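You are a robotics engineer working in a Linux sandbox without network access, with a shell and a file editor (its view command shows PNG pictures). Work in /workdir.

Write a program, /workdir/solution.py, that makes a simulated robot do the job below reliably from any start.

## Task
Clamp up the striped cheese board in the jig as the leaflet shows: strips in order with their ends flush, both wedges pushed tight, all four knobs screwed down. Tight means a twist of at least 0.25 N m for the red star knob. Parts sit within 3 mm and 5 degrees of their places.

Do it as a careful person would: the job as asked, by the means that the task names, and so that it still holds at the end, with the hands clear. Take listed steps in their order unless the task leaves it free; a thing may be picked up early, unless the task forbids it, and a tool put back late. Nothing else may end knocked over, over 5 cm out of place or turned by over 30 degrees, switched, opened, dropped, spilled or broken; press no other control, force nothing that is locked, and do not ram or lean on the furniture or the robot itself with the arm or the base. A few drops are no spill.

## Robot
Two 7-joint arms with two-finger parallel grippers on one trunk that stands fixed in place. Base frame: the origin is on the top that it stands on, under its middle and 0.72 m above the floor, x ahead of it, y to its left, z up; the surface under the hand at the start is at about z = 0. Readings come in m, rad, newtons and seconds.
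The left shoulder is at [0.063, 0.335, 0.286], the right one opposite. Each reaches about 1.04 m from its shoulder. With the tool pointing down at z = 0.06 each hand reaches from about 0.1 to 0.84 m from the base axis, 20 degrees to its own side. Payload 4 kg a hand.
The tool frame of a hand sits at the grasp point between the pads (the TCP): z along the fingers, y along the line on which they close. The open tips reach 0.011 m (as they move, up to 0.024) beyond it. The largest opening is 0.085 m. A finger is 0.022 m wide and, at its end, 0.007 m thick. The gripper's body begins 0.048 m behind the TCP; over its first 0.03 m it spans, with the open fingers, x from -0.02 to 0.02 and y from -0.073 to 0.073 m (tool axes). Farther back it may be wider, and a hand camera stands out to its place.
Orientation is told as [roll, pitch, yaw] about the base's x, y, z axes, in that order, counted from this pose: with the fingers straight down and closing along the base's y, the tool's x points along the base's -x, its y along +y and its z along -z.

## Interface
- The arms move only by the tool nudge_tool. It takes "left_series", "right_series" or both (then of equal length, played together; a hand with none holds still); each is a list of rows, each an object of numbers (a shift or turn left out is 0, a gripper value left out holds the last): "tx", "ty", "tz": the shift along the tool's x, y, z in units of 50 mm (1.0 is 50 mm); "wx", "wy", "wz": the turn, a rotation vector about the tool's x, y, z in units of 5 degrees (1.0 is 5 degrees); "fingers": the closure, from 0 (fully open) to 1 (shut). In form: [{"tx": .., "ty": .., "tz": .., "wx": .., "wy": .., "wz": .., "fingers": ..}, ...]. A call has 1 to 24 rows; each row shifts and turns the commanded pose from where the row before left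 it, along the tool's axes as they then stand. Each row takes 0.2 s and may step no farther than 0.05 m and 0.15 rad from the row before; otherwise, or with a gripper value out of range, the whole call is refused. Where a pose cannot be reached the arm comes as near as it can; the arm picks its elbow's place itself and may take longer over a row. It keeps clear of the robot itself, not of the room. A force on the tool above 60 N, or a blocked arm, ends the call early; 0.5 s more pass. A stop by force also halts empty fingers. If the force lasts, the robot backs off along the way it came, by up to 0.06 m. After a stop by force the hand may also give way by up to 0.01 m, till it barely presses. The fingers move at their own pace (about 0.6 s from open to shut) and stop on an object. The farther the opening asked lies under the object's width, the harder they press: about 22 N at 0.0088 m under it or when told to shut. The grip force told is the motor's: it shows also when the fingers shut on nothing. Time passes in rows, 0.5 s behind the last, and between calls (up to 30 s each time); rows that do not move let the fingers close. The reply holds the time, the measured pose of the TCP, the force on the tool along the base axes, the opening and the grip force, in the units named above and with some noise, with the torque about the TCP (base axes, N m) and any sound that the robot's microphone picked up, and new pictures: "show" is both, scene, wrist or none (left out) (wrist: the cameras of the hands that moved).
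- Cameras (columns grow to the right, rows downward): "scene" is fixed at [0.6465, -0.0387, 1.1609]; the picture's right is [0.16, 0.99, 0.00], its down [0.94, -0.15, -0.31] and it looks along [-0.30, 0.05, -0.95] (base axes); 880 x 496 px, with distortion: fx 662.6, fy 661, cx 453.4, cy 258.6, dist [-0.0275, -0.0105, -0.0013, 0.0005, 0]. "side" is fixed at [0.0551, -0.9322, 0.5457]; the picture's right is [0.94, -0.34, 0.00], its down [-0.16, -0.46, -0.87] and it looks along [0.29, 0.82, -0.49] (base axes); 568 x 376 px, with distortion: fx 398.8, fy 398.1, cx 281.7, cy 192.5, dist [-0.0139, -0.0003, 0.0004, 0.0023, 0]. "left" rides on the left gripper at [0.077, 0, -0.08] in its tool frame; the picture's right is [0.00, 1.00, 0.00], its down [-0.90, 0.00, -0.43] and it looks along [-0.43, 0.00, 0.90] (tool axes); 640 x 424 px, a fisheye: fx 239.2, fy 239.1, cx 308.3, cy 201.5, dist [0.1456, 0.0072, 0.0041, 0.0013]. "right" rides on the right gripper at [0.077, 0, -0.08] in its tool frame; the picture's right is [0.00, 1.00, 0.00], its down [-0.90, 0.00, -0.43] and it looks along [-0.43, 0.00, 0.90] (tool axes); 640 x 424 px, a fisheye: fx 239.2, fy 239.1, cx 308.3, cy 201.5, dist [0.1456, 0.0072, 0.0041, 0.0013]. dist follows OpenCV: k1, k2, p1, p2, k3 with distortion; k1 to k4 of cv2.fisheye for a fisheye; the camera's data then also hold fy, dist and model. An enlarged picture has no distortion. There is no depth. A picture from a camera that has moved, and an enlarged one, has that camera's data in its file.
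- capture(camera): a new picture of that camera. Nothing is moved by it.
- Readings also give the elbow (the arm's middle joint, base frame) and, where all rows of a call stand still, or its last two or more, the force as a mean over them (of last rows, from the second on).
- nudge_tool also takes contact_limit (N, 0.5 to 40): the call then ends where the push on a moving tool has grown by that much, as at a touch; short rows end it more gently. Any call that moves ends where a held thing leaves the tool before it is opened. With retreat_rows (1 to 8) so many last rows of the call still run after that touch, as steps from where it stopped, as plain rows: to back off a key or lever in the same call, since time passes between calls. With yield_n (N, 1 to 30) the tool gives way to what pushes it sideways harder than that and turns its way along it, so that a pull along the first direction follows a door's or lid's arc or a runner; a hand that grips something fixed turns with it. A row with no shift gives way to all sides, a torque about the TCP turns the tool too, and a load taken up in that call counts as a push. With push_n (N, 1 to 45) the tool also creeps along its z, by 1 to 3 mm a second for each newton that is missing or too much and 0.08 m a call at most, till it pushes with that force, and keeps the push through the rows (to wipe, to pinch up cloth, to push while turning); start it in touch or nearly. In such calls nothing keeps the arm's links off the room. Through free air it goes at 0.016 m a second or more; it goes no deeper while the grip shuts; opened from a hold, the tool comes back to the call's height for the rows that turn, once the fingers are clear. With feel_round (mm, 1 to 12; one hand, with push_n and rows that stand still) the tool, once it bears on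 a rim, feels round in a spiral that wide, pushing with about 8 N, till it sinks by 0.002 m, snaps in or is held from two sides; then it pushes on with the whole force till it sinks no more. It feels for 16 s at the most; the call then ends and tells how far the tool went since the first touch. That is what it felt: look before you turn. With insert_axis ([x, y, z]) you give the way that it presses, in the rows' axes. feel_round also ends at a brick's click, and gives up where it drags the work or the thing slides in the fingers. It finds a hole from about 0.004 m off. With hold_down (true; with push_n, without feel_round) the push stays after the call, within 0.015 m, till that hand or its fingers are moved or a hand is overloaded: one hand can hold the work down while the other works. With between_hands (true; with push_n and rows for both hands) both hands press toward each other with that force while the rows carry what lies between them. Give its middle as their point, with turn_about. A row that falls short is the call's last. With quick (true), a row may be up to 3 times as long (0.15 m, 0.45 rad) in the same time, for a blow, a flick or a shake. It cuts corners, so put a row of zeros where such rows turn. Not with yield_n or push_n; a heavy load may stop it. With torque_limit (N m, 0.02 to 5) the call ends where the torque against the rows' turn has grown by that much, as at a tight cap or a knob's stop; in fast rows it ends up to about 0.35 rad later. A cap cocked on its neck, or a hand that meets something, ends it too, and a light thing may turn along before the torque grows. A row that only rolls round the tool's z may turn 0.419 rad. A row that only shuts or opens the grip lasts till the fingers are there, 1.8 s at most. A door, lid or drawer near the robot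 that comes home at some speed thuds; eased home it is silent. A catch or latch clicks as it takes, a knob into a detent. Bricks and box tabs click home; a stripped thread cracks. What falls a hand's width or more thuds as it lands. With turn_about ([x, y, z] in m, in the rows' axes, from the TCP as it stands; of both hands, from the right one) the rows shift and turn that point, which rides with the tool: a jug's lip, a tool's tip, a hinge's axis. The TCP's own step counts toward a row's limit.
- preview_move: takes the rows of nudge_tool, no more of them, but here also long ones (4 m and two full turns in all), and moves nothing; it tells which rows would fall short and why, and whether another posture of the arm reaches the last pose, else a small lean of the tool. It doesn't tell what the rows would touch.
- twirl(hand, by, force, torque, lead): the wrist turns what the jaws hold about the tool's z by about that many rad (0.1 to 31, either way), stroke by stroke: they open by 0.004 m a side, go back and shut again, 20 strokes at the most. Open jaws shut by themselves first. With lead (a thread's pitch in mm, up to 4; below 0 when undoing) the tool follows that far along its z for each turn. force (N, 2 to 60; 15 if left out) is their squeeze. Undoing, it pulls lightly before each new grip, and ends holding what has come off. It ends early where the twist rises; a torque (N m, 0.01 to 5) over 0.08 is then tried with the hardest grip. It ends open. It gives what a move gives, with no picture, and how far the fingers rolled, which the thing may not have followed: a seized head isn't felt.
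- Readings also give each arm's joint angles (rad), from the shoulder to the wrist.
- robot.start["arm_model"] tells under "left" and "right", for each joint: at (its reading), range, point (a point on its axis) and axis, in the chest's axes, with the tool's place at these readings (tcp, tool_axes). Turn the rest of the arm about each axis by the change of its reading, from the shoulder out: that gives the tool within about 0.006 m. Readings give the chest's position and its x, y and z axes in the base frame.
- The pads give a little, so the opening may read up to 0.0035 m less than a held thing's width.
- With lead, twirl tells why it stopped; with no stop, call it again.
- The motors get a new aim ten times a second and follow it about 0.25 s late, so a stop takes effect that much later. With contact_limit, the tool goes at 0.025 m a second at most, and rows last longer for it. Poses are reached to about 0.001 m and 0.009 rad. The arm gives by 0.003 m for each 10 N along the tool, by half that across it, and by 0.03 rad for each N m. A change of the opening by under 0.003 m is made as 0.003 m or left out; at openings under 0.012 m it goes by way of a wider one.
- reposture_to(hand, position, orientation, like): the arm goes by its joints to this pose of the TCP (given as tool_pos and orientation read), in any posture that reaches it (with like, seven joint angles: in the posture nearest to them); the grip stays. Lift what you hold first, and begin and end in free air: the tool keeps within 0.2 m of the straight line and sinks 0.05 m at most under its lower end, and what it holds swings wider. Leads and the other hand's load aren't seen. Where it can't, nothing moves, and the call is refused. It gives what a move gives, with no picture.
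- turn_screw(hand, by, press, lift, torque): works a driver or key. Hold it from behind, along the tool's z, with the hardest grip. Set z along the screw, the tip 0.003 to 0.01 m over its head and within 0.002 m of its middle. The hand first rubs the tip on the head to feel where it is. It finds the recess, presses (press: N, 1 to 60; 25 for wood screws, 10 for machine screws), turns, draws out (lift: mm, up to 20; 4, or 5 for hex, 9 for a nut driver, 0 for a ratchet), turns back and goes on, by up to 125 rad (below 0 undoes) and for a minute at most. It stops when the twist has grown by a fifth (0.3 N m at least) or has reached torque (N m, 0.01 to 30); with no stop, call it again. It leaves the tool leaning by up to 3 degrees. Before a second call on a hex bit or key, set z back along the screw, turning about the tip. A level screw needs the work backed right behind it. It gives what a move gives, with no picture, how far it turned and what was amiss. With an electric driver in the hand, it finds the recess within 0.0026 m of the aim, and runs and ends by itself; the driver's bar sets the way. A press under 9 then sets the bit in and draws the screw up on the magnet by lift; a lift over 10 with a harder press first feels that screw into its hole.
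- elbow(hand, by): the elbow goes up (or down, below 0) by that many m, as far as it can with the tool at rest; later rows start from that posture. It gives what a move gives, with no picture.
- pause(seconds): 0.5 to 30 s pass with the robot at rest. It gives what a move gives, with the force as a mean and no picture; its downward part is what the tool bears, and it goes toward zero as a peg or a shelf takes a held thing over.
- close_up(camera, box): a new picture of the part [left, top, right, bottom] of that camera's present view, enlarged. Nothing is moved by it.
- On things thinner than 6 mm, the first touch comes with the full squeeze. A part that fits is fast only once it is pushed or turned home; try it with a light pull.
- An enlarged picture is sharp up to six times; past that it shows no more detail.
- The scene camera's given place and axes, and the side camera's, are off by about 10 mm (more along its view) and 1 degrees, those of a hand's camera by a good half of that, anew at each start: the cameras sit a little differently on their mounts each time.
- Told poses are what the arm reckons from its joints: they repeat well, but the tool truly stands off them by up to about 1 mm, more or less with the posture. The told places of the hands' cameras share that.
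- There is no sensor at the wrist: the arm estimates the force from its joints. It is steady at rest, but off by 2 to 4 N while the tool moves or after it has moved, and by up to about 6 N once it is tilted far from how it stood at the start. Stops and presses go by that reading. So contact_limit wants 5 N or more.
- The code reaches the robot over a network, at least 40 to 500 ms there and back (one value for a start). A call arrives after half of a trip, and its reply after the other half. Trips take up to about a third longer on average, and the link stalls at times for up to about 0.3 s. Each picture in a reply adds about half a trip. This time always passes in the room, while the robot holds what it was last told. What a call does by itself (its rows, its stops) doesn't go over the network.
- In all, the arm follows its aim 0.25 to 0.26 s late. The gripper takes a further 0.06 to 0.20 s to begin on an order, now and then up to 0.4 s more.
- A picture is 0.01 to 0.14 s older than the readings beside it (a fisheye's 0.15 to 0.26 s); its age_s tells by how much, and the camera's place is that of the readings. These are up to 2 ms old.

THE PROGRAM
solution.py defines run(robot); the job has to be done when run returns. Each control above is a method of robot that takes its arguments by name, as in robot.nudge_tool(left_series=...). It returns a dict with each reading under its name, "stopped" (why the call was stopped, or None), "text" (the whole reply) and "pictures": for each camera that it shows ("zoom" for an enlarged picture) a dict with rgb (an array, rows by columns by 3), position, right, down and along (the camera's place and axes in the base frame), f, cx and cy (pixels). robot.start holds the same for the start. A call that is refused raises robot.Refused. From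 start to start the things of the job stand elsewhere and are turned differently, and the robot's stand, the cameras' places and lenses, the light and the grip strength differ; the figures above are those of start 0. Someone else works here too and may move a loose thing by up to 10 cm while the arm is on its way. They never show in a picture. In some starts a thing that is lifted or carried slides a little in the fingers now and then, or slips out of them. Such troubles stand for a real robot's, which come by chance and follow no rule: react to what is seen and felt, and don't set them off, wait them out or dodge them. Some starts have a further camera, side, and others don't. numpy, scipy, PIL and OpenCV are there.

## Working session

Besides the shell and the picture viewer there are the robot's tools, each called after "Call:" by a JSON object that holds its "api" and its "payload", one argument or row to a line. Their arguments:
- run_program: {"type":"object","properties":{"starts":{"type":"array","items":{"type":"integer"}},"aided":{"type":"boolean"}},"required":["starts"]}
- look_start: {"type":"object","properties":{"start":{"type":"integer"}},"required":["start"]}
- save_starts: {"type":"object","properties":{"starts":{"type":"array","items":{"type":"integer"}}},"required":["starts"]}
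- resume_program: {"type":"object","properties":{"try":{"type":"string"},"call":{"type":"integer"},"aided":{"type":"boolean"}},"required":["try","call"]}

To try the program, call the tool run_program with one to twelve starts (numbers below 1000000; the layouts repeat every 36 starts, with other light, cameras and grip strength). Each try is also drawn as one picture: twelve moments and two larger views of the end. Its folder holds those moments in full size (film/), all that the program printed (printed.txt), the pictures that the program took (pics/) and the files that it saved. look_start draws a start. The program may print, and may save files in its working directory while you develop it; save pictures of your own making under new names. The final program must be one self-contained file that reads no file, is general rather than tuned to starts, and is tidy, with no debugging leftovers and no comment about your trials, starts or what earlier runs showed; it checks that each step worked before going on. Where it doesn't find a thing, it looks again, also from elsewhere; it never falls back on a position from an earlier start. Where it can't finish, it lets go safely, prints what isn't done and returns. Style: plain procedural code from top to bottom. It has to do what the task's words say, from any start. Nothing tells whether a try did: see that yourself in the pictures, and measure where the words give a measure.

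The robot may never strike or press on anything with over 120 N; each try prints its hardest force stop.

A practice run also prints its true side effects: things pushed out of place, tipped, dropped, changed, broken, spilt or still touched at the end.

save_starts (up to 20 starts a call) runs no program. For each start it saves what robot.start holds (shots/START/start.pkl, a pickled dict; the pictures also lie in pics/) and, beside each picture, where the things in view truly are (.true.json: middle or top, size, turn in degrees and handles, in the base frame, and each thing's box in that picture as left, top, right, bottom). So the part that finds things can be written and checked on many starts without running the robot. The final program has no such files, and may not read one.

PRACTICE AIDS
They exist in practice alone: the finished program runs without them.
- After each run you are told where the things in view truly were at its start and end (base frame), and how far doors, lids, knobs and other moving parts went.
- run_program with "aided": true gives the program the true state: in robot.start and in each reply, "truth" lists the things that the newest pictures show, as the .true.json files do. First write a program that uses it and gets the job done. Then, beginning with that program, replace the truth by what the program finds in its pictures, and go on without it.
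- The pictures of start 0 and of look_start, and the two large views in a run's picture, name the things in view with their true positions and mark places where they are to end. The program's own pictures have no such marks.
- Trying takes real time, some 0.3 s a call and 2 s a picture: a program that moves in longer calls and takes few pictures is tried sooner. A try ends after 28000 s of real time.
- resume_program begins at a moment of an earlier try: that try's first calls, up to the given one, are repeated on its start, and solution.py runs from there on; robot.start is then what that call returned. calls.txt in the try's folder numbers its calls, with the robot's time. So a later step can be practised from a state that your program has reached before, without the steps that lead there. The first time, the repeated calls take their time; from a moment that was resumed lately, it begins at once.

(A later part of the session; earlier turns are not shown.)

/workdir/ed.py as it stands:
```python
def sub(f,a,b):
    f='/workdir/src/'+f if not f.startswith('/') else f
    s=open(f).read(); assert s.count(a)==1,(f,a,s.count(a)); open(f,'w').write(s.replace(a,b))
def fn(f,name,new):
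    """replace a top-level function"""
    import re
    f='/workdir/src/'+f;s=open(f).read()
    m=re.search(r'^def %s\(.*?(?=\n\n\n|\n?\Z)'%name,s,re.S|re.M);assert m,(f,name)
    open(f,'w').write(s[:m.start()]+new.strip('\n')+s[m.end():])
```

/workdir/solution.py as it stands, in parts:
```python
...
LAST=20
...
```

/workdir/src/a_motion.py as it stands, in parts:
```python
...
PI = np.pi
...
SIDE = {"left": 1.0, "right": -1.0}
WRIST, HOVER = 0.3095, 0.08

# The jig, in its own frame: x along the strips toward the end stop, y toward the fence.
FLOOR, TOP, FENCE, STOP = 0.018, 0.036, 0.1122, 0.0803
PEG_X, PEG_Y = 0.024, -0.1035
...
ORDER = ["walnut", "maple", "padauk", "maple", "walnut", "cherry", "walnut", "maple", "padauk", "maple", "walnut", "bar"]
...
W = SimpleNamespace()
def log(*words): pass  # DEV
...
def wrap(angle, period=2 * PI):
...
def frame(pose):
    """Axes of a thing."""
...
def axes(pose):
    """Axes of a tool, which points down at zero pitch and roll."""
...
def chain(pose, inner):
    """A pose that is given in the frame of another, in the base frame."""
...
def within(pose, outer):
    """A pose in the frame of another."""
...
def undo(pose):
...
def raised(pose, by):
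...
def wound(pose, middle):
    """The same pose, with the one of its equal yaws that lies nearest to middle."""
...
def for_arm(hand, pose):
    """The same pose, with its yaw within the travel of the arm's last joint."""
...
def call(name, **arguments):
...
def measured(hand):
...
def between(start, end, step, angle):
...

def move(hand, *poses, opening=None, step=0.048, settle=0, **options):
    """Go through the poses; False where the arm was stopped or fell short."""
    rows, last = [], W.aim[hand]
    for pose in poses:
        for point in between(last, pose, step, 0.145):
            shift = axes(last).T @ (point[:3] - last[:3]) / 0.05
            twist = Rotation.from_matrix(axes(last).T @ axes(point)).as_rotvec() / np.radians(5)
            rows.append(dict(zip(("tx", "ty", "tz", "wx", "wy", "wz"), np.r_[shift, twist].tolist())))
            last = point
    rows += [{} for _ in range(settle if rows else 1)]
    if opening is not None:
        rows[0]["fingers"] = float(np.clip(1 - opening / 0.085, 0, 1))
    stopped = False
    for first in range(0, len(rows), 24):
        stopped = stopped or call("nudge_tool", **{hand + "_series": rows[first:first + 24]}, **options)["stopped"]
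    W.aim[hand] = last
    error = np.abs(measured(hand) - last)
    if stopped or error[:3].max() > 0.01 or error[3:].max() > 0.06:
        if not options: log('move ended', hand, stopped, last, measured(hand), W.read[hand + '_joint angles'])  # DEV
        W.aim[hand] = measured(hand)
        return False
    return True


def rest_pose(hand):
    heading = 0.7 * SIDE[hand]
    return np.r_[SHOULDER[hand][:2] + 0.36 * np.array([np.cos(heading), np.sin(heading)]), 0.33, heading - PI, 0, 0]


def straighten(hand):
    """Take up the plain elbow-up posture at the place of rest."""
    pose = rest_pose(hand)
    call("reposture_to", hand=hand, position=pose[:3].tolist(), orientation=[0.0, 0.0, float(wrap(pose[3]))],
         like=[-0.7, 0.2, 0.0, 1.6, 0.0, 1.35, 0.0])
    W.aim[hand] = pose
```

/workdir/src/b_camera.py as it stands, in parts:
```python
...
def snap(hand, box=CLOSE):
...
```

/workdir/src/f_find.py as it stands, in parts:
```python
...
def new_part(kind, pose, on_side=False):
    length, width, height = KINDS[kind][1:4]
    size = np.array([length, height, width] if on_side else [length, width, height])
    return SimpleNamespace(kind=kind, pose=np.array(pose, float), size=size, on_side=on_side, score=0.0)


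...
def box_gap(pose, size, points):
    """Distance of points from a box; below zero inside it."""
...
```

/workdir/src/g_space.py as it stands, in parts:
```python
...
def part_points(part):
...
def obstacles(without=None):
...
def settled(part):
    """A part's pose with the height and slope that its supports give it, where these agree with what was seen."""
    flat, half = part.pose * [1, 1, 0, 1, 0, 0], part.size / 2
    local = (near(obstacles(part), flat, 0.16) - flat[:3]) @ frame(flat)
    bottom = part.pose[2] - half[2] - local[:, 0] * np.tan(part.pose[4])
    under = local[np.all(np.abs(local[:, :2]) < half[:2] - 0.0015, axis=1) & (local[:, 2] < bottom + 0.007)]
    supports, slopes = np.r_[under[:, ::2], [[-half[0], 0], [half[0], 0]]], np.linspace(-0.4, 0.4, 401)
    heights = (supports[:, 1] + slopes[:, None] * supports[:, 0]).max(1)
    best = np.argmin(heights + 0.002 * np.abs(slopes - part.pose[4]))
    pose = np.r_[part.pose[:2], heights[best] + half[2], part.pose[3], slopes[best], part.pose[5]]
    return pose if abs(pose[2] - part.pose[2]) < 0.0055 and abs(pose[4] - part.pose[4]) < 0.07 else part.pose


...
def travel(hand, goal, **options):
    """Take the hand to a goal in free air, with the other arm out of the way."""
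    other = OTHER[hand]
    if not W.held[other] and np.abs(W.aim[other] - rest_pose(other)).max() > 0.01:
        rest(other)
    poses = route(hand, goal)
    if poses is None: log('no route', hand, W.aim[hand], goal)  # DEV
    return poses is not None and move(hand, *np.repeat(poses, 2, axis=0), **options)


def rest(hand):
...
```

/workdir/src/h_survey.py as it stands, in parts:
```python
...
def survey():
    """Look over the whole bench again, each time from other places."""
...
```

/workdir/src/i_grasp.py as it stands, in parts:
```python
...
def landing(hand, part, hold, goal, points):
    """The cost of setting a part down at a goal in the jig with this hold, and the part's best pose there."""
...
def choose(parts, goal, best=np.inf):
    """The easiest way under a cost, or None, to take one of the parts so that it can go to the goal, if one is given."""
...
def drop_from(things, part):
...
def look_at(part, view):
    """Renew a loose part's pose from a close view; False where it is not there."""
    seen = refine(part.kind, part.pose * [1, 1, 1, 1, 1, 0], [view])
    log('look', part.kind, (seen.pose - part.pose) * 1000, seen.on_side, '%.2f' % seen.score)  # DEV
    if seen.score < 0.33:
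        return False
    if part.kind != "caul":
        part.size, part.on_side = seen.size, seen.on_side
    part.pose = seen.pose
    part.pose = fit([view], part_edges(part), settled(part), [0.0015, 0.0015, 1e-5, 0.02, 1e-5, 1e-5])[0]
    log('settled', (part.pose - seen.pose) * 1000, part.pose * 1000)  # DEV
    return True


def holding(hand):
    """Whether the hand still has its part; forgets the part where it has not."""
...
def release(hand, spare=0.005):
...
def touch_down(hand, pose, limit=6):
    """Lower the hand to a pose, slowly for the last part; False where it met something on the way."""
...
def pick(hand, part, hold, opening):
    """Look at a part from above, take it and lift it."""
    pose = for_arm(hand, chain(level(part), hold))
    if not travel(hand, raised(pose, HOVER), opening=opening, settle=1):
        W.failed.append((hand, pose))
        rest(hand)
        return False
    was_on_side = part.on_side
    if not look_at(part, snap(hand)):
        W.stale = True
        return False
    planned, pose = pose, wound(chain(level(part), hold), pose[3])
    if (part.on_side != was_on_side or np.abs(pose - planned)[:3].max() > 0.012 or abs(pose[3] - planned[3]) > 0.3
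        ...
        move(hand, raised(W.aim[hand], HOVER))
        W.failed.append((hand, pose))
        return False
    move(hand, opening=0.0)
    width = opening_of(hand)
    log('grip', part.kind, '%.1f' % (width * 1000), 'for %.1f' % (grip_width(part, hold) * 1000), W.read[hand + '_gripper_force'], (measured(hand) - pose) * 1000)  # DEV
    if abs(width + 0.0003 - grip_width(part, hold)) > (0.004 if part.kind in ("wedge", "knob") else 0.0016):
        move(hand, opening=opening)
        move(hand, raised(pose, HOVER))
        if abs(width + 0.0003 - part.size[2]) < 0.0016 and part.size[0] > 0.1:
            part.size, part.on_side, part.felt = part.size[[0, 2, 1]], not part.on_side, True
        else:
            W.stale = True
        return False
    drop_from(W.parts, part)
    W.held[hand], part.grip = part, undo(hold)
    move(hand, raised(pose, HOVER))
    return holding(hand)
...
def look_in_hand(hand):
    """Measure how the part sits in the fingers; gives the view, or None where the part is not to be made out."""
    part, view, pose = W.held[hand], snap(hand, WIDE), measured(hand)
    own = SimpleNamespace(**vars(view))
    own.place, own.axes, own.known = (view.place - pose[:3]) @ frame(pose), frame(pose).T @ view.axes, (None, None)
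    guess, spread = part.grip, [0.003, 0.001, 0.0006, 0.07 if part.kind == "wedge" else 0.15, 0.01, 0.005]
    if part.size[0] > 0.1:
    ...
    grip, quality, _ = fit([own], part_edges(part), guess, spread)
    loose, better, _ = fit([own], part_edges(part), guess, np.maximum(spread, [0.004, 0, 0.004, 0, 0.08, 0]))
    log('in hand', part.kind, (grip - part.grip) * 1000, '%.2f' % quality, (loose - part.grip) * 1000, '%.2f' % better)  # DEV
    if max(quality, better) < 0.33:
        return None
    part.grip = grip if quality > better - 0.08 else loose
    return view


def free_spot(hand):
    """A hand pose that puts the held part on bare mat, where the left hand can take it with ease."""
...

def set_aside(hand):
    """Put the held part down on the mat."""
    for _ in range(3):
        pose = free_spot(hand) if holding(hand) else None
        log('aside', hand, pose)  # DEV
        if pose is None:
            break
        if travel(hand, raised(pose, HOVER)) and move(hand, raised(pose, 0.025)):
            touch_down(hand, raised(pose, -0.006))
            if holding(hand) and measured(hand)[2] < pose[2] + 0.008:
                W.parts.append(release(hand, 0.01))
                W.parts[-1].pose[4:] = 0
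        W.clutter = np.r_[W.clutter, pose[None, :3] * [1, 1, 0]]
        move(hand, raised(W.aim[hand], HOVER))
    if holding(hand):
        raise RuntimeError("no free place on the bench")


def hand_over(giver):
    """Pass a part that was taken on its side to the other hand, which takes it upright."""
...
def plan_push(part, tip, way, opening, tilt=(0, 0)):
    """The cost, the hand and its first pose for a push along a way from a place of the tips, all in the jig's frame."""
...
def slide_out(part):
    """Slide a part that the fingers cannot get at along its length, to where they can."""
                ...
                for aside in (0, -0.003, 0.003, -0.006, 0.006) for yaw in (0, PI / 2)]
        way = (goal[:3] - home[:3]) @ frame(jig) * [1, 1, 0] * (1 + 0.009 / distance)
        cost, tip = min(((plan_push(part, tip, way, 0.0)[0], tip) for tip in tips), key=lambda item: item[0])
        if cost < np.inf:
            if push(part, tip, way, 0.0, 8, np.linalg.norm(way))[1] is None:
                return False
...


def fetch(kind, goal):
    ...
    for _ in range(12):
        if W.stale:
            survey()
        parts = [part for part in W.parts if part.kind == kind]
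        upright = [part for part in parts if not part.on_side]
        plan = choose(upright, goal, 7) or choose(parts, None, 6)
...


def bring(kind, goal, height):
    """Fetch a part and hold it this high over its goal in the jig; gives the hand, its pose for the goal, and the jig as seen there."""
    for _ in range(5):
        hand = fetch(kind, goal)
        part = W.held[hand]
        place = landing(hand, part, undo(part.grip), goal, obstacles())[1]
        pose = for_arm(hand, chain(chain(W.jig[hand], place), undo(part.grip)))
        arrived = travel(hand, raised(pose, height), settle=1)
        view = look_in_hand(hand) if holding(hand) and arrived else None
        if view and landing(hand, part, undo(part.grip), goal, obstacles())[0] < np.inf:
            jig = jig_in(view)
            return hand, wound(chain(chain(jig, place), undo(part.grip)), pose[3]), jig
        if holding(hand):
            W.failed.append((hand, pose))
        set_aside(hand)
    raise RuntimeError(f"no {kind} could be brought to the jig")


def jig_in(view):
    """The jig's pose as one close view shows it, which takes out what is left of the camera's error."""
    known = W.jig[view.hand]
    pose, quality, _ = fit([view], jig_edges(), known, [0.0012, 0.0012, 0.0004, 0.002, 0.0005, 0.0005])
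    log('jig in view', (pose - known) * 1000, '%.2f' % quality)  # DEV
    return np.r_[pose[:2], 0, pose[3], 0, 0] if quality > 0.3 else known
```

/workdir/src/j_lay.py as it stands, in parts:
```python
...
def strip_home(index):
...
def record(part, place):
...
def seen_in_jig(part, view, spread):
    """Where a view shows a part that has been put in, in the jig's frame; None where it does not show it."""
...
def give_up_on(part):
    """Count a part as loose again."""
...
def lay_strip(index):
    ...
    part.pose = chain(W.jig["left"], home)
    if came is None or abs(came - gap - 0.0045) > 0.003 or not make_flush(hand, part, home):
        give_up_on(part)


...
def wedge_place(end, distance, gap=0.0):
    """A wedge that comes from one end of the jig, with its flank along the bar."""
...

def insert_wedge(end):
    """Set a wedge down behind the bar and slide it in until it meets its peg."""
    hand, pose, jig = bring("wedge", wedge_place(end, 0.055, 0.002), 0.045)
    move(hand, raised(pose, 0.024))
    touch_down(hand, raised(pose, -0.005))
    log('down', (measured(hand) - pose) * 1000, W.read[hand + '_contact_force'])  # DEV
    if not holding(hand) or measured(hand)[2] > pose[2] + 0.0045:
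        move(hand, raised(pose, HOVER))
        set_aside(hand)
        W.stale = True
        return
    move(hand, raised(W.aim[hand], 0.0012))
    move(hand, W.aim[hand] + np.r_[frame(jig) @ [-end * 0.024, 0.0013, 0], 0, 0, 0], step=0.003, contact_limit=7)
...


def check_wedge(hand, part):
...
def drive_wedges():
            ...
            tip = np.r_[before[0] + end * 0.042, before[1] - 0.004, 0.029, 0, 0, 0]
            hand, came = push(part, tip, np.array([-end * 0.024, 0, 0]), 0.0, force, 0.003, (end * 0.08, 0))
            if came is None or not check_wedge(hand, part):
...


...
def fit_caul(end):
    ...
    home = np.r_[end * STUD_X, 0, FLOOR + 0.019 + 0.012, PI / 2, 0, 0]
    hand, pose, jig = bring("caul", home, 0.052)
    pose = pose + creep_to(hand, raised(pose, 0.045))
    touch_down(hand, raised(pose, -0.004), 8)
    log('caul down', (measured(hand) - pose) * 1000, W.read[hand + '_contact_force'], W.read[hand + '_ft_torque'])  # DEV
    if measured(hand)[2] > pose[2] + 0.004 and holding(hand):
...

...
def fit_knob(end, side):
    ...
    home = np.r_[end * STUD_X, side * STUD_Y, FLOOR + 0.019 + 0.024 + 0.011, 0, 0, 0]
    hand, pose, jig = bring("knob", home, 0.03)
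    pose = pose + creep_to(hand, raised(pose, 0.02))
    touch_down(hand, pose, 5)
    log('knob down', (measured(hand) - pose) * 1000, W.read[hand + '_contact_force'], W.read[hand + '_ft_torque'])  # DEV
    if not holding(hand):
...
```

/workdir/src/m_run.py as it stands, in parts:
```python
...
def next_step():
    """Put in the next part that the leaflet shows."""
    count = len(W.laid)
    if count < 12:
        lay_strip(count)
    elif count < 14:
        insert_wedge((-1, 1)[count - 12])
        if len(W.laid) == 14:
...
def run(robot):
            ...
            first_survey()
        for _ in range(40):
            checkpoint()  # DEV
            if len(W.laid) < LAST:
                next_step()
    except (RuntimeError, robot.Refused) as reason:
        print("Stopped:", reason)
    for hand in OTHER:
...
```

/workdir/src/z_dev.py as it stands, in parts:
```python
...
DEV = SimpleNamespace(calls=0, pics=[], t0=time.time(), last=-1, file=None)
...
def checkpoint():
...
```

```bash
cd /workdir && cp -r src src_0927a && cat > e1.py <<'EOF'
from ed import *
fn('a_motion.py','move','''
def move(hand, *poses, opening=None, step=0.048, settle=0, **options):
    """Go through the poses; False where the arm was stopped or fell short."""
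    rows, start, last = [], W.aim[hand], W.aim[hand]
    for pose in poses:
        for point in between(last, pose, step, 0.145):
            shift = axes(last).T @ (point[:3] - last[:3]) / 0.05
            twist = Rotation.from_matrix(axes(last).T @ axes(point)).as_rotvec() / np.radians(5)
            rows.append(dict(zip(("tx", "ty", "tz", "wx", "wy", "wz"), np.r_[shift, twist].tolist())))
            last = point
    rows += [{} for _ in range(settle if rows else 1)]
    if opening is not None:
        rows[0]["fingers"] = float(np.clip(1 - opening / 0.085, 0, 1))
    stopped = None
    for first in range(0, len(rows), 24):
        stopped = stopped or call("nudge_tool", **{hand + "_series": rows[first:first + 24]}, **options)["stopped"]
    W.aim[hand], way = last, (last - start)[:3]
    error = np.abs(measured(hand) - last)
    if stopped and "row's line" in stopped and way.any():
        W.aim[hand] = start + (last - start) * ((measured(hand) - start)[:3] @ way) / (way @ way)
        return False
    if stopped or (poses and not options and (error[:3].max() > 0.01 or error[3:].max() > 0.06)):
        log('move ended', hand, stopped, last, measured(hand), W.read[hand + '_joint angles'])  # DEV
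        W.aim[hand] = measured(hand)
        return False
    return True


def reposture(hand, pose, like):
    """Go by the joints to a pose in free air; this also ends any drift between the arm's own aim and the one kept here."""
    try:
        call("reposture_to", hand=hand, position=pose[:3].tolist(), orientation=wrap(pose[:2:-1]).tolist(), like=list(like))
    except W.robot.Refused as reason:
        log('REFUSED', reason)  # DEV
        return False
    W.aim[hand] = pose if not W.read["stopped"] else measured(hand)
    return not W.read["stopped"]
'''.replace(' as reason:\n        log',' as reason:  # X\n        log'))
fn('a_motion.py','straighten','''
def straighten(hand):
    """Take up the plain elbow-up posture at the place of rest."""
    reposture(hand, rest_pose(hand), [-0.7, 0.2, 0.0, 1.6, 0.0, 1.35, 0.0])
''')
sub('a_motion.py',"""    except W.robot.Refused as reason:  # X
        log('REFUSED', reason)  # DEV
""","""    except W.robot.Refused:
        log('REFUSED', traceback.format_exc()[-200:])  # DEV
""")
sub('a_motion.py',"WRIST, HOVER = 0.3095, 0.08","WRIST, HOVER = 0.3095, 0.08\n\n# How far the arm gives sideways for each newton.\nGIVE = 0.00065")
sub('g_space.py',"    return poses is not None and move(hand, *np.repeat(poses, 2, axis=0), **options)",
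"""    if poses is None or not move(hand, *np.repeat(poses, 2, axis=0), **options):
        return False
    return reposture(hand, goal, W.read[hand + "_joint angles"]) or not W.read["stopped"]""")
sub('g_space.py',"< 0.0055 and abs(pose[4] - part.pose[4]) < 0.07","< 0.008 and abs(pose[4] - part.pose[4]) < 0.1")
sub('f_find.py',"on_side=on_side, score=0.0)","on_side=on_side, felt=False, score=0.0)")
sub('i_grasp.py','    if part.kind != "caul":\n','    if part.kind != "caul" and not part.felt:\n')
sub('i_grasp.py',"opening=opening, settle=1):\n        W.failed","opening=opening):\n        W.failed")
sub('i_grasp.py',"""    move(hand, raised(pose, HOVER))
    return holding(hand)""","""    move(hand, raised(pose, HOVER), step=0.02)
    return holding(hand)""")
sub('i_grasp.py',"np.maximum(spread, [0.004, 0, 0.004, 0, 0.08, 0])","np.maximum(spread, [0, 0, 0.003, 0, 0.06, 0])")
sub('i_grasp.py',"grip if quality > better - 0.08 else loose","grip if quality > better - 0.15 else loose")
fn('i_grasp.py','set_aside','''
def set_aside(hand):
    """Put the held part down on the mat."""
    for _ in range(4):
        pose = free_spot(hand) if holding(hand) else None
        if pose is None:
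            break
        log('aside', hand, pose)  # DEV
        if travel(hand, raised(pose, HOVER)) and move(hand, raised(pose, 0.025)):
            touch_down(hand, raised(pose, -0.006))
            if holding(hand) and measured(hand)[2] < pose[2] + 0.008:
                W.parts.append(release(hand, 0.01))
                W.parts[-1].pose[4:] = 0
        if holding(hand):
            W.clutter = np.r_[W.clutter, pose[None, :3] * [1, 1, 0]]
        move(hand, np.r_[W.aim[hand][:2], max(W.aim[hand][2], pose[2] + HOVER), W.aim[hand][3:]])
    if holding(hand):
        raise RuntimeError("there is no free place on the bench")
''')
fn('i_grasp.py','push','''
def push(part, tip, way, opening, limit, tilt=(0, 0)):
    """Push a part along a way until it bears with the limit; gives the hand and how far the tips came."""
    cost, hand, start = plan_push(part, tip, way, opening, tilt)
    log('push', hand, start, 'cost %.2f' % cost)  # DEV
    if hand is None:
        return None, None
    first = for_arm(hand, chain(W.jig[hand], start))
    length = np.linalg.norm(way)
    heading = np.r_[frame(W.jig[hand]) @ way / length, 0, 0, 0]
    came = None
    if travel(hand, raised(first, 0.06), opening=opening) and move(hand, raised(first, 0.028)) and touch_down(hand, first):
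        move(hand, first + (length + 0.003 + GIVE * limit) * heading, step=0.003, contact_limit=limit)
        came = (measured(hand) - first) @ heading
        log('pushed %.1f of %.1f' % (came * 1000, length * 1000), W.read[hand + '_contact_force'], bool(W.read['stopped']))  # DEV
        move(hand, first + max(came - 0.006, 0) * heading, settle=1)
    else:
        W.failed.append((hand, first))
    move(hand, raised(W.aim[hand], HOVER + 0.02), settle=1)
    return hand, came
''')
sub('i_grasp.py'," * [1, 1, 0] * (1 + 0.009 / distance)"," * [1, 1, 0]")
sub('i_grasp.py',"push(part, tip, way, 0.0, 8, np.linalg.norm(way))","push(part, tip, way, 0.0, 8)")
fn('i_grasp.py','fetch','''
def strays():
    """The loose parts that lie in or on the jig."""
    return [part for part in W.parts if box_gap(W.jig["left"], [0.2, 0.305, 1], part_points(part)).min() < 0 and part.pose[2] > 0.017]


def fetch(kind, goal):
    """Try to get a part of this kind into a hand that can put it at the goal; what lies on the jig goes first."""
    parts = strays() or [part for part in W.parts if part.kind == kind]
    upright = [part for part in parts if part.kind == kind and not part.on_side]
    plan = choose(upright, goal, 7) or choose(parts, None, 6)
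    if plan is None and any(slide_out(part) for part in parts):
        return None
    plan = plan or choose(upright, goal) or choose(parts, None)
    if plan is None:
        W.stale = True
    if plan is None or not pick(*plan):
        return None
    hand, part = plan[:2]
    if part.on_side and part.size[0] > 0.1:
        hand = hand_over(hand)
    if (holding(hand) and part.kind == kind and not part.on_side and not strays()
            and landing(hand, part, undo(part.grip), goal, obstacles())[0] < np.inf):
        return hand
    set_aside(hand)
    return None
''')
fn('i_grasp.py','bring','''
def bring(kind, goal, height):
    """Try to fetch a part and hold it this high over its goal; gives the hand, its pose for the goal, and the jig as seen there."""
    hand = fetch(kind, goal)
    if hand is None:
        return None, None, None
    part = W.held[hand]
    place = landing(hand, part, undo(part.grip), goal, obstacles())[1]
    pose = for_arm(hand, chain(chain(W.jig[hand], place), undo(part.grip)))
    arrived = travel(hand, raised(pose, height))
    view = look_in_hand(hand) if holding(hand) and arrived else None
    if view and landing(hand, part, undo(part.grip), goal, obstacles())[0] < np.inf:
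        jig = jig_in(view)
        return hand, wound(chain(chain(jig, place), undo(part.grip)), pose[3]), jig
    if holding(hand):
        W.failed.append((hand, pose))
    set_aside(hand)
    return None, None, None


def set_down(hand, pose):
    """Lower the held part until it rests at its pose in the jig; False where it is lost or something is in its way."""
    move(hand, raised(pose, 0.02))
    for limit in (6, 12):
        if holding(hand) and measured(hand)[2] > pose[2] + 0.003:
            touch_down(hand, raised(pose, -0.006), limit)
            log('down', (measured(hand) - pose) * 1000, W.read[hand + '_contact_force'])  # DEV
    if holding(hand) and measured(hand)[2] < pose[2] + 0.0045:
        return True
    move(hand, raised(pose, HOVER))
    set_aside(hand)
    W.stale = True
    return False


def slide_held(hand, way, limit):
    """Slide the held part, just off the floor, along a way until it bears, and let it rest there."""
    start = np.r_[W.aim[hand][:2], measured(hand)[2] + 0.002, W.aim[hand][3:]]
    heading = np.r_[way / np.linalg.norm(way), 0, 0, 0]
    move(hand, start)
    move(hand, start + np.r_[way, 0, 0, 0], step=0.002, contact_limit=limit)
    came = (measured(hand) - start) @ heading
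    log('slid %.1f' % (came * 1000), W.read[hand + '_contact_force'], bool(W.read['stopped']))  # DEV
    move(hand, raised(start + came * heading, -0.0012))
    return holding(hand)
''')
fn('j_lay.py','lay_strip','''
def put_strip(kind, home):
    """Set a strip down beside the pack, with its end at the stop; gives the strip."""
    gap = 0.0105 if kind == "bar" else 0.018
    goal = home + [0 if kind == "bar" else -0.005, -gap, 0, 0, 0, 0]
    hand, pose, jig = bring(kind, goal, 0.045)
    if hand is None or not set_down(hand, pose) or (kind != "bar" and not slide_held(hand, 0.011 * frame(jig)[:, 0], 5)):
        return None
    part = release(hand)
    part.pose = chain(W.jig["left"], home - [0, gap, 0, 0, 0, 0])
    W.parts.append(part)
    move(hand, raised(W.aim[hand], 0.05))
    return part


def lies_ready(part, kind, home):
    """Whether a loose part is of this kind and stands on the jig's floor where a push brings it home."""
    off = within(part.pose, W.jig["left"]) - home
    return (part.kind == kind and not part.on_side and -0.02 < off[0] < 0.002 + 0.02 * (kind == "bar") and -0.05 < off[1] < 0.003
            and abs(off[2]) < 0.003 and abs(wrap(off[3], PI)) < 0.15)


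def lay_strip(index):
    """Put the next strip into the jig and push it up against the pack."""
    kind, home = ORDER[index], strip_home(index)
    ready = [part for part in strays() if lies_ready(part, kind, home) and not part.pushed]
    part = ready[0] if ready and len(strays()) == 1 else put_strip(kind, home)
    if part is None:
        return
    for _ in range(2):
        now = within(part.pose, W.jig["left"])
        gap = home[1] - now[1] + 0.05 * abs(wrap(now[3], PI))
        tip = np.r_[now[0], home[1] - gap - part.size[1] / 2 - 0.015, FLOOR + 0.003, PI / 2, 0, 0]
        hand, came = push(part, tip, np.array([0, gap + 0.004, 0]), 0.085, 7)
        if came is None:
            part.pushed = True
            return
        part.pose = chain(W.jig["left"], home + [now[0], 0, 0, 0, 0, 0])
        seen = seen_in_jig(part, snap(hand), [0.003, 0.0025, 0.0004, 0.01, 0.002, 0.002])
        if seen is None or abs(came - gap - 0.0037) > 0.0025:
            break
        part.pose = chain(W.jig["left"], seen)
        if abs(seen[1] - home[1]) < 0.002 and abs(wrap(seen[3], PI)) < 0.015 and make_flush(part, home, seen):
            drop_from(W.parts, part)
            record(part, home)
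            return
    log('NOT HOME', kind)  # DEV
    W.stale = True
''')
fn('j_lay.py','make_flush','''
def make_flush(part, home, seen):
    """Push a strip along where its ends stand out; False where they still do."""
    for _ in range(3):
        if seen is None or abs(seen[0]) < 0.0015:
            break
        end = np.sign(seen[0])
        part.pose = chain(W.jig["left"], home + [seen[0], 0, 0, 0, 0, 0])
        tip = np.r_[seen[0] + end * 0.096, home[1] - 0.002, 0.031, 0, 0, 0]
        free = part.kind == "bar"
        hand, came = push(part, tip, np.array([-end * (0.005 + abs(seen[0])), 0, 0]), 0.0, 6, bears=not free)
        if came is None:
            break
        part.pose = chain(W.jig["left"], home)
        seen = seen_in_jig(part, snap(hand), [0.003, 0.001, 0.0004, 0.004, 0.002, 0.002])
    return seen is not None and abs(seen[0]) < 0.0025
''')
sub('i_grasp.py','def push(part, tip, way, opening, limit, tilt=(0, 0)):\n    """Push a part along a way until it bears with the limit; gives','def push(part, tip, way, opening, limit, tilt=(0, 0), bears=True):\n    """Push a part along a way, and on until it bears with the limit; gives')
sub('i_grasp.py',"(length + 0.003 + GIVE * limit)","(length + bears * (0.003 + GIVE * limit))")
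sub('i_grasp.py',"@ frame(jig) * [1, 1, 0]\n","@ frame(jig) * [1, 1, 0] * (1 + 0.009 / distance)\n")
sub('i_grasp.py',"push(part, tip, way, 0.0, 8)","push(part, tip, way, 0.0, 8, bears=False)")
sub('f_find.py',"felt=False, ","felt=False, pushed=False, ")
fn('j_lay.py','insert_wedge','''
def insert_wedge(end):
    """Set a wedge down behind the bar and slide it in until it meets its peg."""
    hand, pose, jig = bring("wedge", wedge_place(end, 0.055, 0.002), 0.045)
    if hand is None or not set_down(hand, pose) or not slide_held(hand, frame(jig) @ [-end * 0.024, 0.0013, 0], 6):
        return
    part = release(hand, 0.008)
    record(part, wedge_place(end, abs(within(part.pose, jig)[0])))
    move(hand, raised(W.aim[hand], HOVER), settle=1)
    if not check_wedge(hand, part):
        give_up_on(part)
''')
sub('j_lay.py',"0.0, force, 0.003, (end","0.0, force, (end")
sub('j_lay.py','bring("caul", home, 0.052)\n','bring("caul", home, 0.052)\n    if hand is None:\n        return\n')
sub('j_lay.py','bring("knob", home, 0.03)\n','bring("knob", home, 0.03)\n    if hand is None:\n        return\n')
sub('m_run.py','    count = len(W.laid)\n    if count < 12:','    if W.stale:\n        survey()\n    count = len(W.laid)\n    if count < 12:')
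sub('m_run.py',"""        for _ in range(40):
            checkpoint()  # DEV
            if len(W.laid) < LAST:
                next_step()
""","""        most, tries = 0, 0
        while len(W.laid) < LAST:
            checkpoint()  # DEV
            next_step()
            most, tries = max(most, len(W.laid)), 0 if len(W.laid) > most else tries + 1
            if tries > 6:
                raise RuntimeError("the next part could not be put in")
        checkpoint()  # DEV
""")
EOF
python e1.py && python build.py 12
```

```text
1575 lines
```

Call:
{"api": "run_program", "payload": {
  "starts": [0,1,7,29]
}}

```text
start 0: the program ran to its end; ended at 846 s after 529 calls; force stops 0; side effects: none; picture: runs/016_start0/film.png
truly, at the start (base frame, m): walnut strip middle [0.343, 0.345, 0.016], turned -90.0 degrees; maple strip middle [0.336, -0.162, 0.016], turned -89.0 degrees; padauk strip middle [0.231, 0.276, 0.013], turned -102.0 degrees; maple strip middle [0.318, -0.379, 0.016], turned -91.0 degrees; walnut strip middle [0.339, 0.436, 0.016], turned -91.0 degrees; cherry strip middle [0.32, -0.238, 0.016], turned -97.0 degrees; walnut strip middle [0.441, 0.225, 0.013], turned 95.0 degrees; maple strip middle [0.342, 0.4, 0.016], turned -90.0 degrees; padauk strip middle [0.254, -0.343, 0.014], turned -86.0 degrees; maple strip middle [0.147, 0.195, 0.01], turned -97.0 degrees; walnut strip middle [0.28, -0.489, 0.01], turned 104.0 degrees; pressure bar middle [0.333, -0.43, 0.015], turned -90.0 degrees; yellow wedge middle [0.465, -0.327, 0.016], turned 14.0 degrees; clamping caul middle [0.505, 0.04, 0.012], turned -90.0 degrees; yellow wedge middle [0.462, -0.246, 0.016], turned 168.0 degrees; clamping caul middle [0.56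, -0.351, 0.012], turned -80.0 degrees
truly, at the end (base frame, m): walnut strip middle [0.348, 0.067, 0.028], turned -90.0 degrees; maple strip middle [0.348, 0.008, 0.028], turned -90.0 degrees; padauk strip middle [0.347, 0.096, 0.028], turned -90.0 degrees; maple strip middle [0.348, 0.082, 0.028], turned -90.0 degrees; walnut strip middle [0.404, -0.042, 0.028], turned 87.0 degrees; cherry strip middle [0.348, 0.045, 0.028], turned -90.0 degrees; walnut strip middle [0.348, 0.125, 0.028], turned 90.0 degrees; maple strip middle [0.348, -0.02, 0.028], turned -90.0 degrees; padauk strip middle [0.348, -0.006, 0.028], turned -90.0 degrees; maple strip middle [0.348, 0.11, 0.028], turned -90.0 degrees; walnut strip middle [0.348, 0.023, 0.028], turned -90.0 degrees; pressure bar middle [0.333, -0.43, 0.015], turned -90.0 degrees; yellow wedge middle [0.465, -0.327, 0.016], turned 14.0 degrees; clamping caul middle [0.505, 0.04, 0.012], turned -90.0 degrees; yellow wedge middle [0.462, -0.246, 0.016], turned 168.0 degrees; clamping caul middle [0.56, -0.351, 0.012], turned -80.0 degrees
Stopped: the next part could not be put in
10 parts 4 surveys
time 846 real 996

start 1: the program ran to its end; ended at 874 s after 562 calls; force stops 0; side effects: none; picture: runs/016_start1/film.png
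truly, at the start (base frame, m): walnut strip middle [0.344, 0.348, 0.016], turned -86.0 degrees; maple strip middle [0.171, -0.431, 0.01], turned 105.0 degrees; padauk strip middle [0.25, 0.3, 0.014], turned 86.0 degrees; maple strip middle [0.469, -0.424, 0.01], turned 174.0 degrees; walnut strip middle [0.335, 0.47, 0.016], turned -87.0 degrees; cherry strip middle [0.267, -0.253, 0.015], turned 117.0 degrees; walnut strip middle [0.223, 0.203, 0.013], turned 90.0 degrees; maple strip middle [0.328, 0.401, 0.016], turned -86.0 degrees; padauk strip middle [0.622, -0.339, 0.01], turned -149.0 degrees; maple strip middle [0.321, 0.258, 0.016], turned -91.0 degrees; walnut strip middle [0.25, -0.144, 0.007], turned 94.0 degrees; pressure bar middle [0.396, -0.407, 0.014], turned -168.0 degrees; yellow wedge middle [0.316, -0.364, 0.016], turned 87.0 degrees; clamping caul middle [0.485, -0.004, 0.012], turned -89.0 degrees; yellow wedge middle [0.441, -0.203, 0.016], turned -83.0 degrees; clamping caul middle [0.536, -0.345, 0.012], turned -93.0 degrees
truly, at the end (base frame, m): walnut strip middle [0.348, 0.125, 0.028], turned -90.0 degrees; maple strip middle [0.348, -0.02, 0.028], turned 90.0 degrees; padauk strip middle [0.348, -0.006, 0.028], turned 90.0 degrees; maple strip middle [0.348, 0.11, 0.028], turned -90.0 degrees; walnut strip middle [0.348, 0.067, 0.028], turned -90.0 degrees; cherry strip middle [0.348, 0.045, 0.028], turned -90.0 degrees; walnut strip middle [0.348, 0.023, 0.028], turned -90.0 degrees; maple strip middle [0.348, 0.082, 0.028], turned -90.0 degrees; padauk strip middle [0.348, 0.096, 0.028], turned -90.0 degrees; maple strip middle [0.348, 0.008, 0.028], turned -90.0 degrees; walnut strip middle [0.348, -0.036, 0.028], turned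 -90.0 degrees; pressure bar middle [0.21, -0.099, 0.009], turned 0.0 degrees; yellow wedge middle [0.316, -0.364, 0.016], turned 87.0 degrees; clamping caul middle [0.485, -0.004, 0.012], turned -89.0 degrees; yellow wedge middle [0.441, -0.203, 0.016], turned -83.0 degrees; clamping caul middle [0.536, -0.345, 0.012], turned -93.0 degrees
Stopped: the next part could not be put in
11 parts 2 surveys
time 874 real 1024

start 7: the program ran to its end; ended at 843 s after 517 calls; force stops 0; side effects: none; picture: runs/016_start7/film.png
truly, at the start (base frame, m): walnut strip middle [0.338, 0.356, 0.016], turned -84.0 degrees; maple strip middle [0.323, -0.157, 0.016], turned -98.0 degrees; padauk strip middle [0.325, 0.306, 0.016], turned -90.0 degrees; maple strip middle [0.543, -0.223, 0.01], turned -88.0 degrees; walnut strip middle [0.247, 0.464, 0.014], turned -80.0 degrees; cherry strip middle [0.329, -0.237, 0.016], turned -95.0 degrees; walnut strip middle [0.325, 0.185, 0.007], turned 90.0 degrees; maple strip middle [0.351, 0.412, 0.016], turned -84.0 degrees; padauk strip middle [0.319, -0.333, 0.016], turned -101.0 degrees; maple strip middle [0.326, 0.259, 0.016], turned -92.0 degrees; walnut strip middle [0.333, -0.287, 0.016], turned -91.0 degrees; pressure bar middle [0.159, -0.417, 0.009], turned -77.0 degrees; yellow wedge middle [0.378, -0.473, 0.016], turned -110.0 degrees; clamping caul middle [0.495, 0.039, 0.012], turned -85.0 degrees; yellow wedge middle [0.507, -0.328, 0.016], turned 109.0 degrees; clamping caul middle [0.587, -0.411, 0.012], turned 85.0 degrees
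truly, at the end (base frame, m): walnut strip middle [0.348, 0.125, 0.028], turned -90.0 degrees; maple strip middle [0.348, -0.02, 0.028], turned -90.0 degrees; padauk strip middle [0.348, 0.096, 0.028], turned -90.0 degrees; maple strip middle [0.348, 0.008, 0.028], turned 90.0 degrees; walnut strip middle [0.348, 0.023, 0.028], turned -90.0 degrees; cherry strip middle [0.348, 0.045, 0.028], turned -90.0 degrees; walnut strip middle [0.355, -0.039, 0.028], turned 87.0 degrees; maple strip middle [0.348, 0.082, 0.028], turned -90.0 degrees; padauk strip middle [0.348, -0.006, 0.028], turned -90.0 degrees; maple strip middle [0.348, 0.11, 0.028], turned -90.0 degrees; walnut strip middle [0.348, 0.067, 0.028], turned -90.0 degrees; pressure bar middle [0.159, -0.417, 0.009], turned -77.0 degrees; yellow wedge middle [0.378, -0.473, 0.016], turned -110.0 degrees; clamping caul middle [0.495, 0.039, 0.012], turned -85.0 degrees; yellow wedge middle [0.507, -0.328, 0.016], turned 109.0 degrees; clamping caul middle [0.587, -0.411, 0.012], turned 85.0 degrees
Stopped: the next part could not be put in
10 parts 2 surveys
time 843 real 963

start 29: the program ran to its end; ended at 945 s after 533 calls; force stops 0; side effects: none; picture: runs/016_start29/film.png
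truly, at the start (base frame, m): walnut strip middle [0.332, 0.856, 0.016], turned -91.0 degrees; maple strip middle [0.252, 0.34, 0.014], turned -103.0 degrees; padauk strip middle [0.335, 0.818, 0.016], turned -91.0 degrees; maple strip middle [0.155, 0.16, 0.01], turned -111.0 degrees; walnut strip middle [0.316, 0.96, 0.016], turned -78.0 degrees; cherry strip middle [0.34, 0.266, 0.016], turned -86.0 degrees; walnut strip middle [0.32, 0.702, 0.016], turned -89.0 degrees; maple strip middle [0.253, 0.907, 0.014], turned -94.0 degrees; padauk strip middle [0.34, 0.15, 0.016], turned -81.0 degrees; maple strip middle [0.324, 0.759, 0.016], turned -84.0 degrees; walnut strip middle [0.338, 0.205, 0.016], turned -92.0 degrees; pressure bar middle [0.298, -0.007, 0.009], turned -110.0 degrees; yellow wedge middle [0.407, -0.037, 0.016], turned 10.0 degrees; clamping caul middle [0.484, 0.52, 0.012], turned -88.0 degrees; yellow wedge middle [0.632, 0.239, 0.016], turned -74.0 degrees; clamping caul middle [0.571, 0.096, 0.012], turned -141.0 degrees
truly, at the end (base frame, m): walnut strip middle [0.348, 0.523, 0.028], turned -90.0 degrees; maple strip middle [0.348, 0.48, 0.028], turned -90.0 degrees; padauk strip middle [0.348, 0.494, 0.028], turned 90.0 degrees; maple strip middle [0.348, 0.508, 0.028], turned -90.0 degrees; walnut strip middle [0.3, 0.463, 0.028], turned -93.0 degrees; cherry strip middle [0.347, 0.545, 0.028], turned -90.0 degrees; walnut strip middle [0.348, 0.567, 0.028], turned 90.0 degrees; maple strip middle [0.348, 0.582, 0.028], turned -90.0 degrees; padauk strip middle [0.348, 0.596, 0.028], turned 90.0 degrees; maple strip middle [0.348, 0.61, 0.028], turned 90.0 degrees; walnut strip middle [0.348, 0.625, 0.028], turned -90.0 degrees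; pressure bar middle [0.298, -0.007, 0.009], turned -110.0 degrees; yellow wedge middle [0.407, -0.037, 0.016], turned 10.0 degrees; clamping caul middle [0.484, 0.52, 0.012], turned -88.0 degrees; yellow wedge middle [0.632, 0.239, 0.016], turned -74.0 degrees; clamping caul middle [0.571, 0.096, 0.012], turned -141.0 degrees
Stopped: the next part could not be put in
10 parts 5 surveys
time 944 real 1065
```

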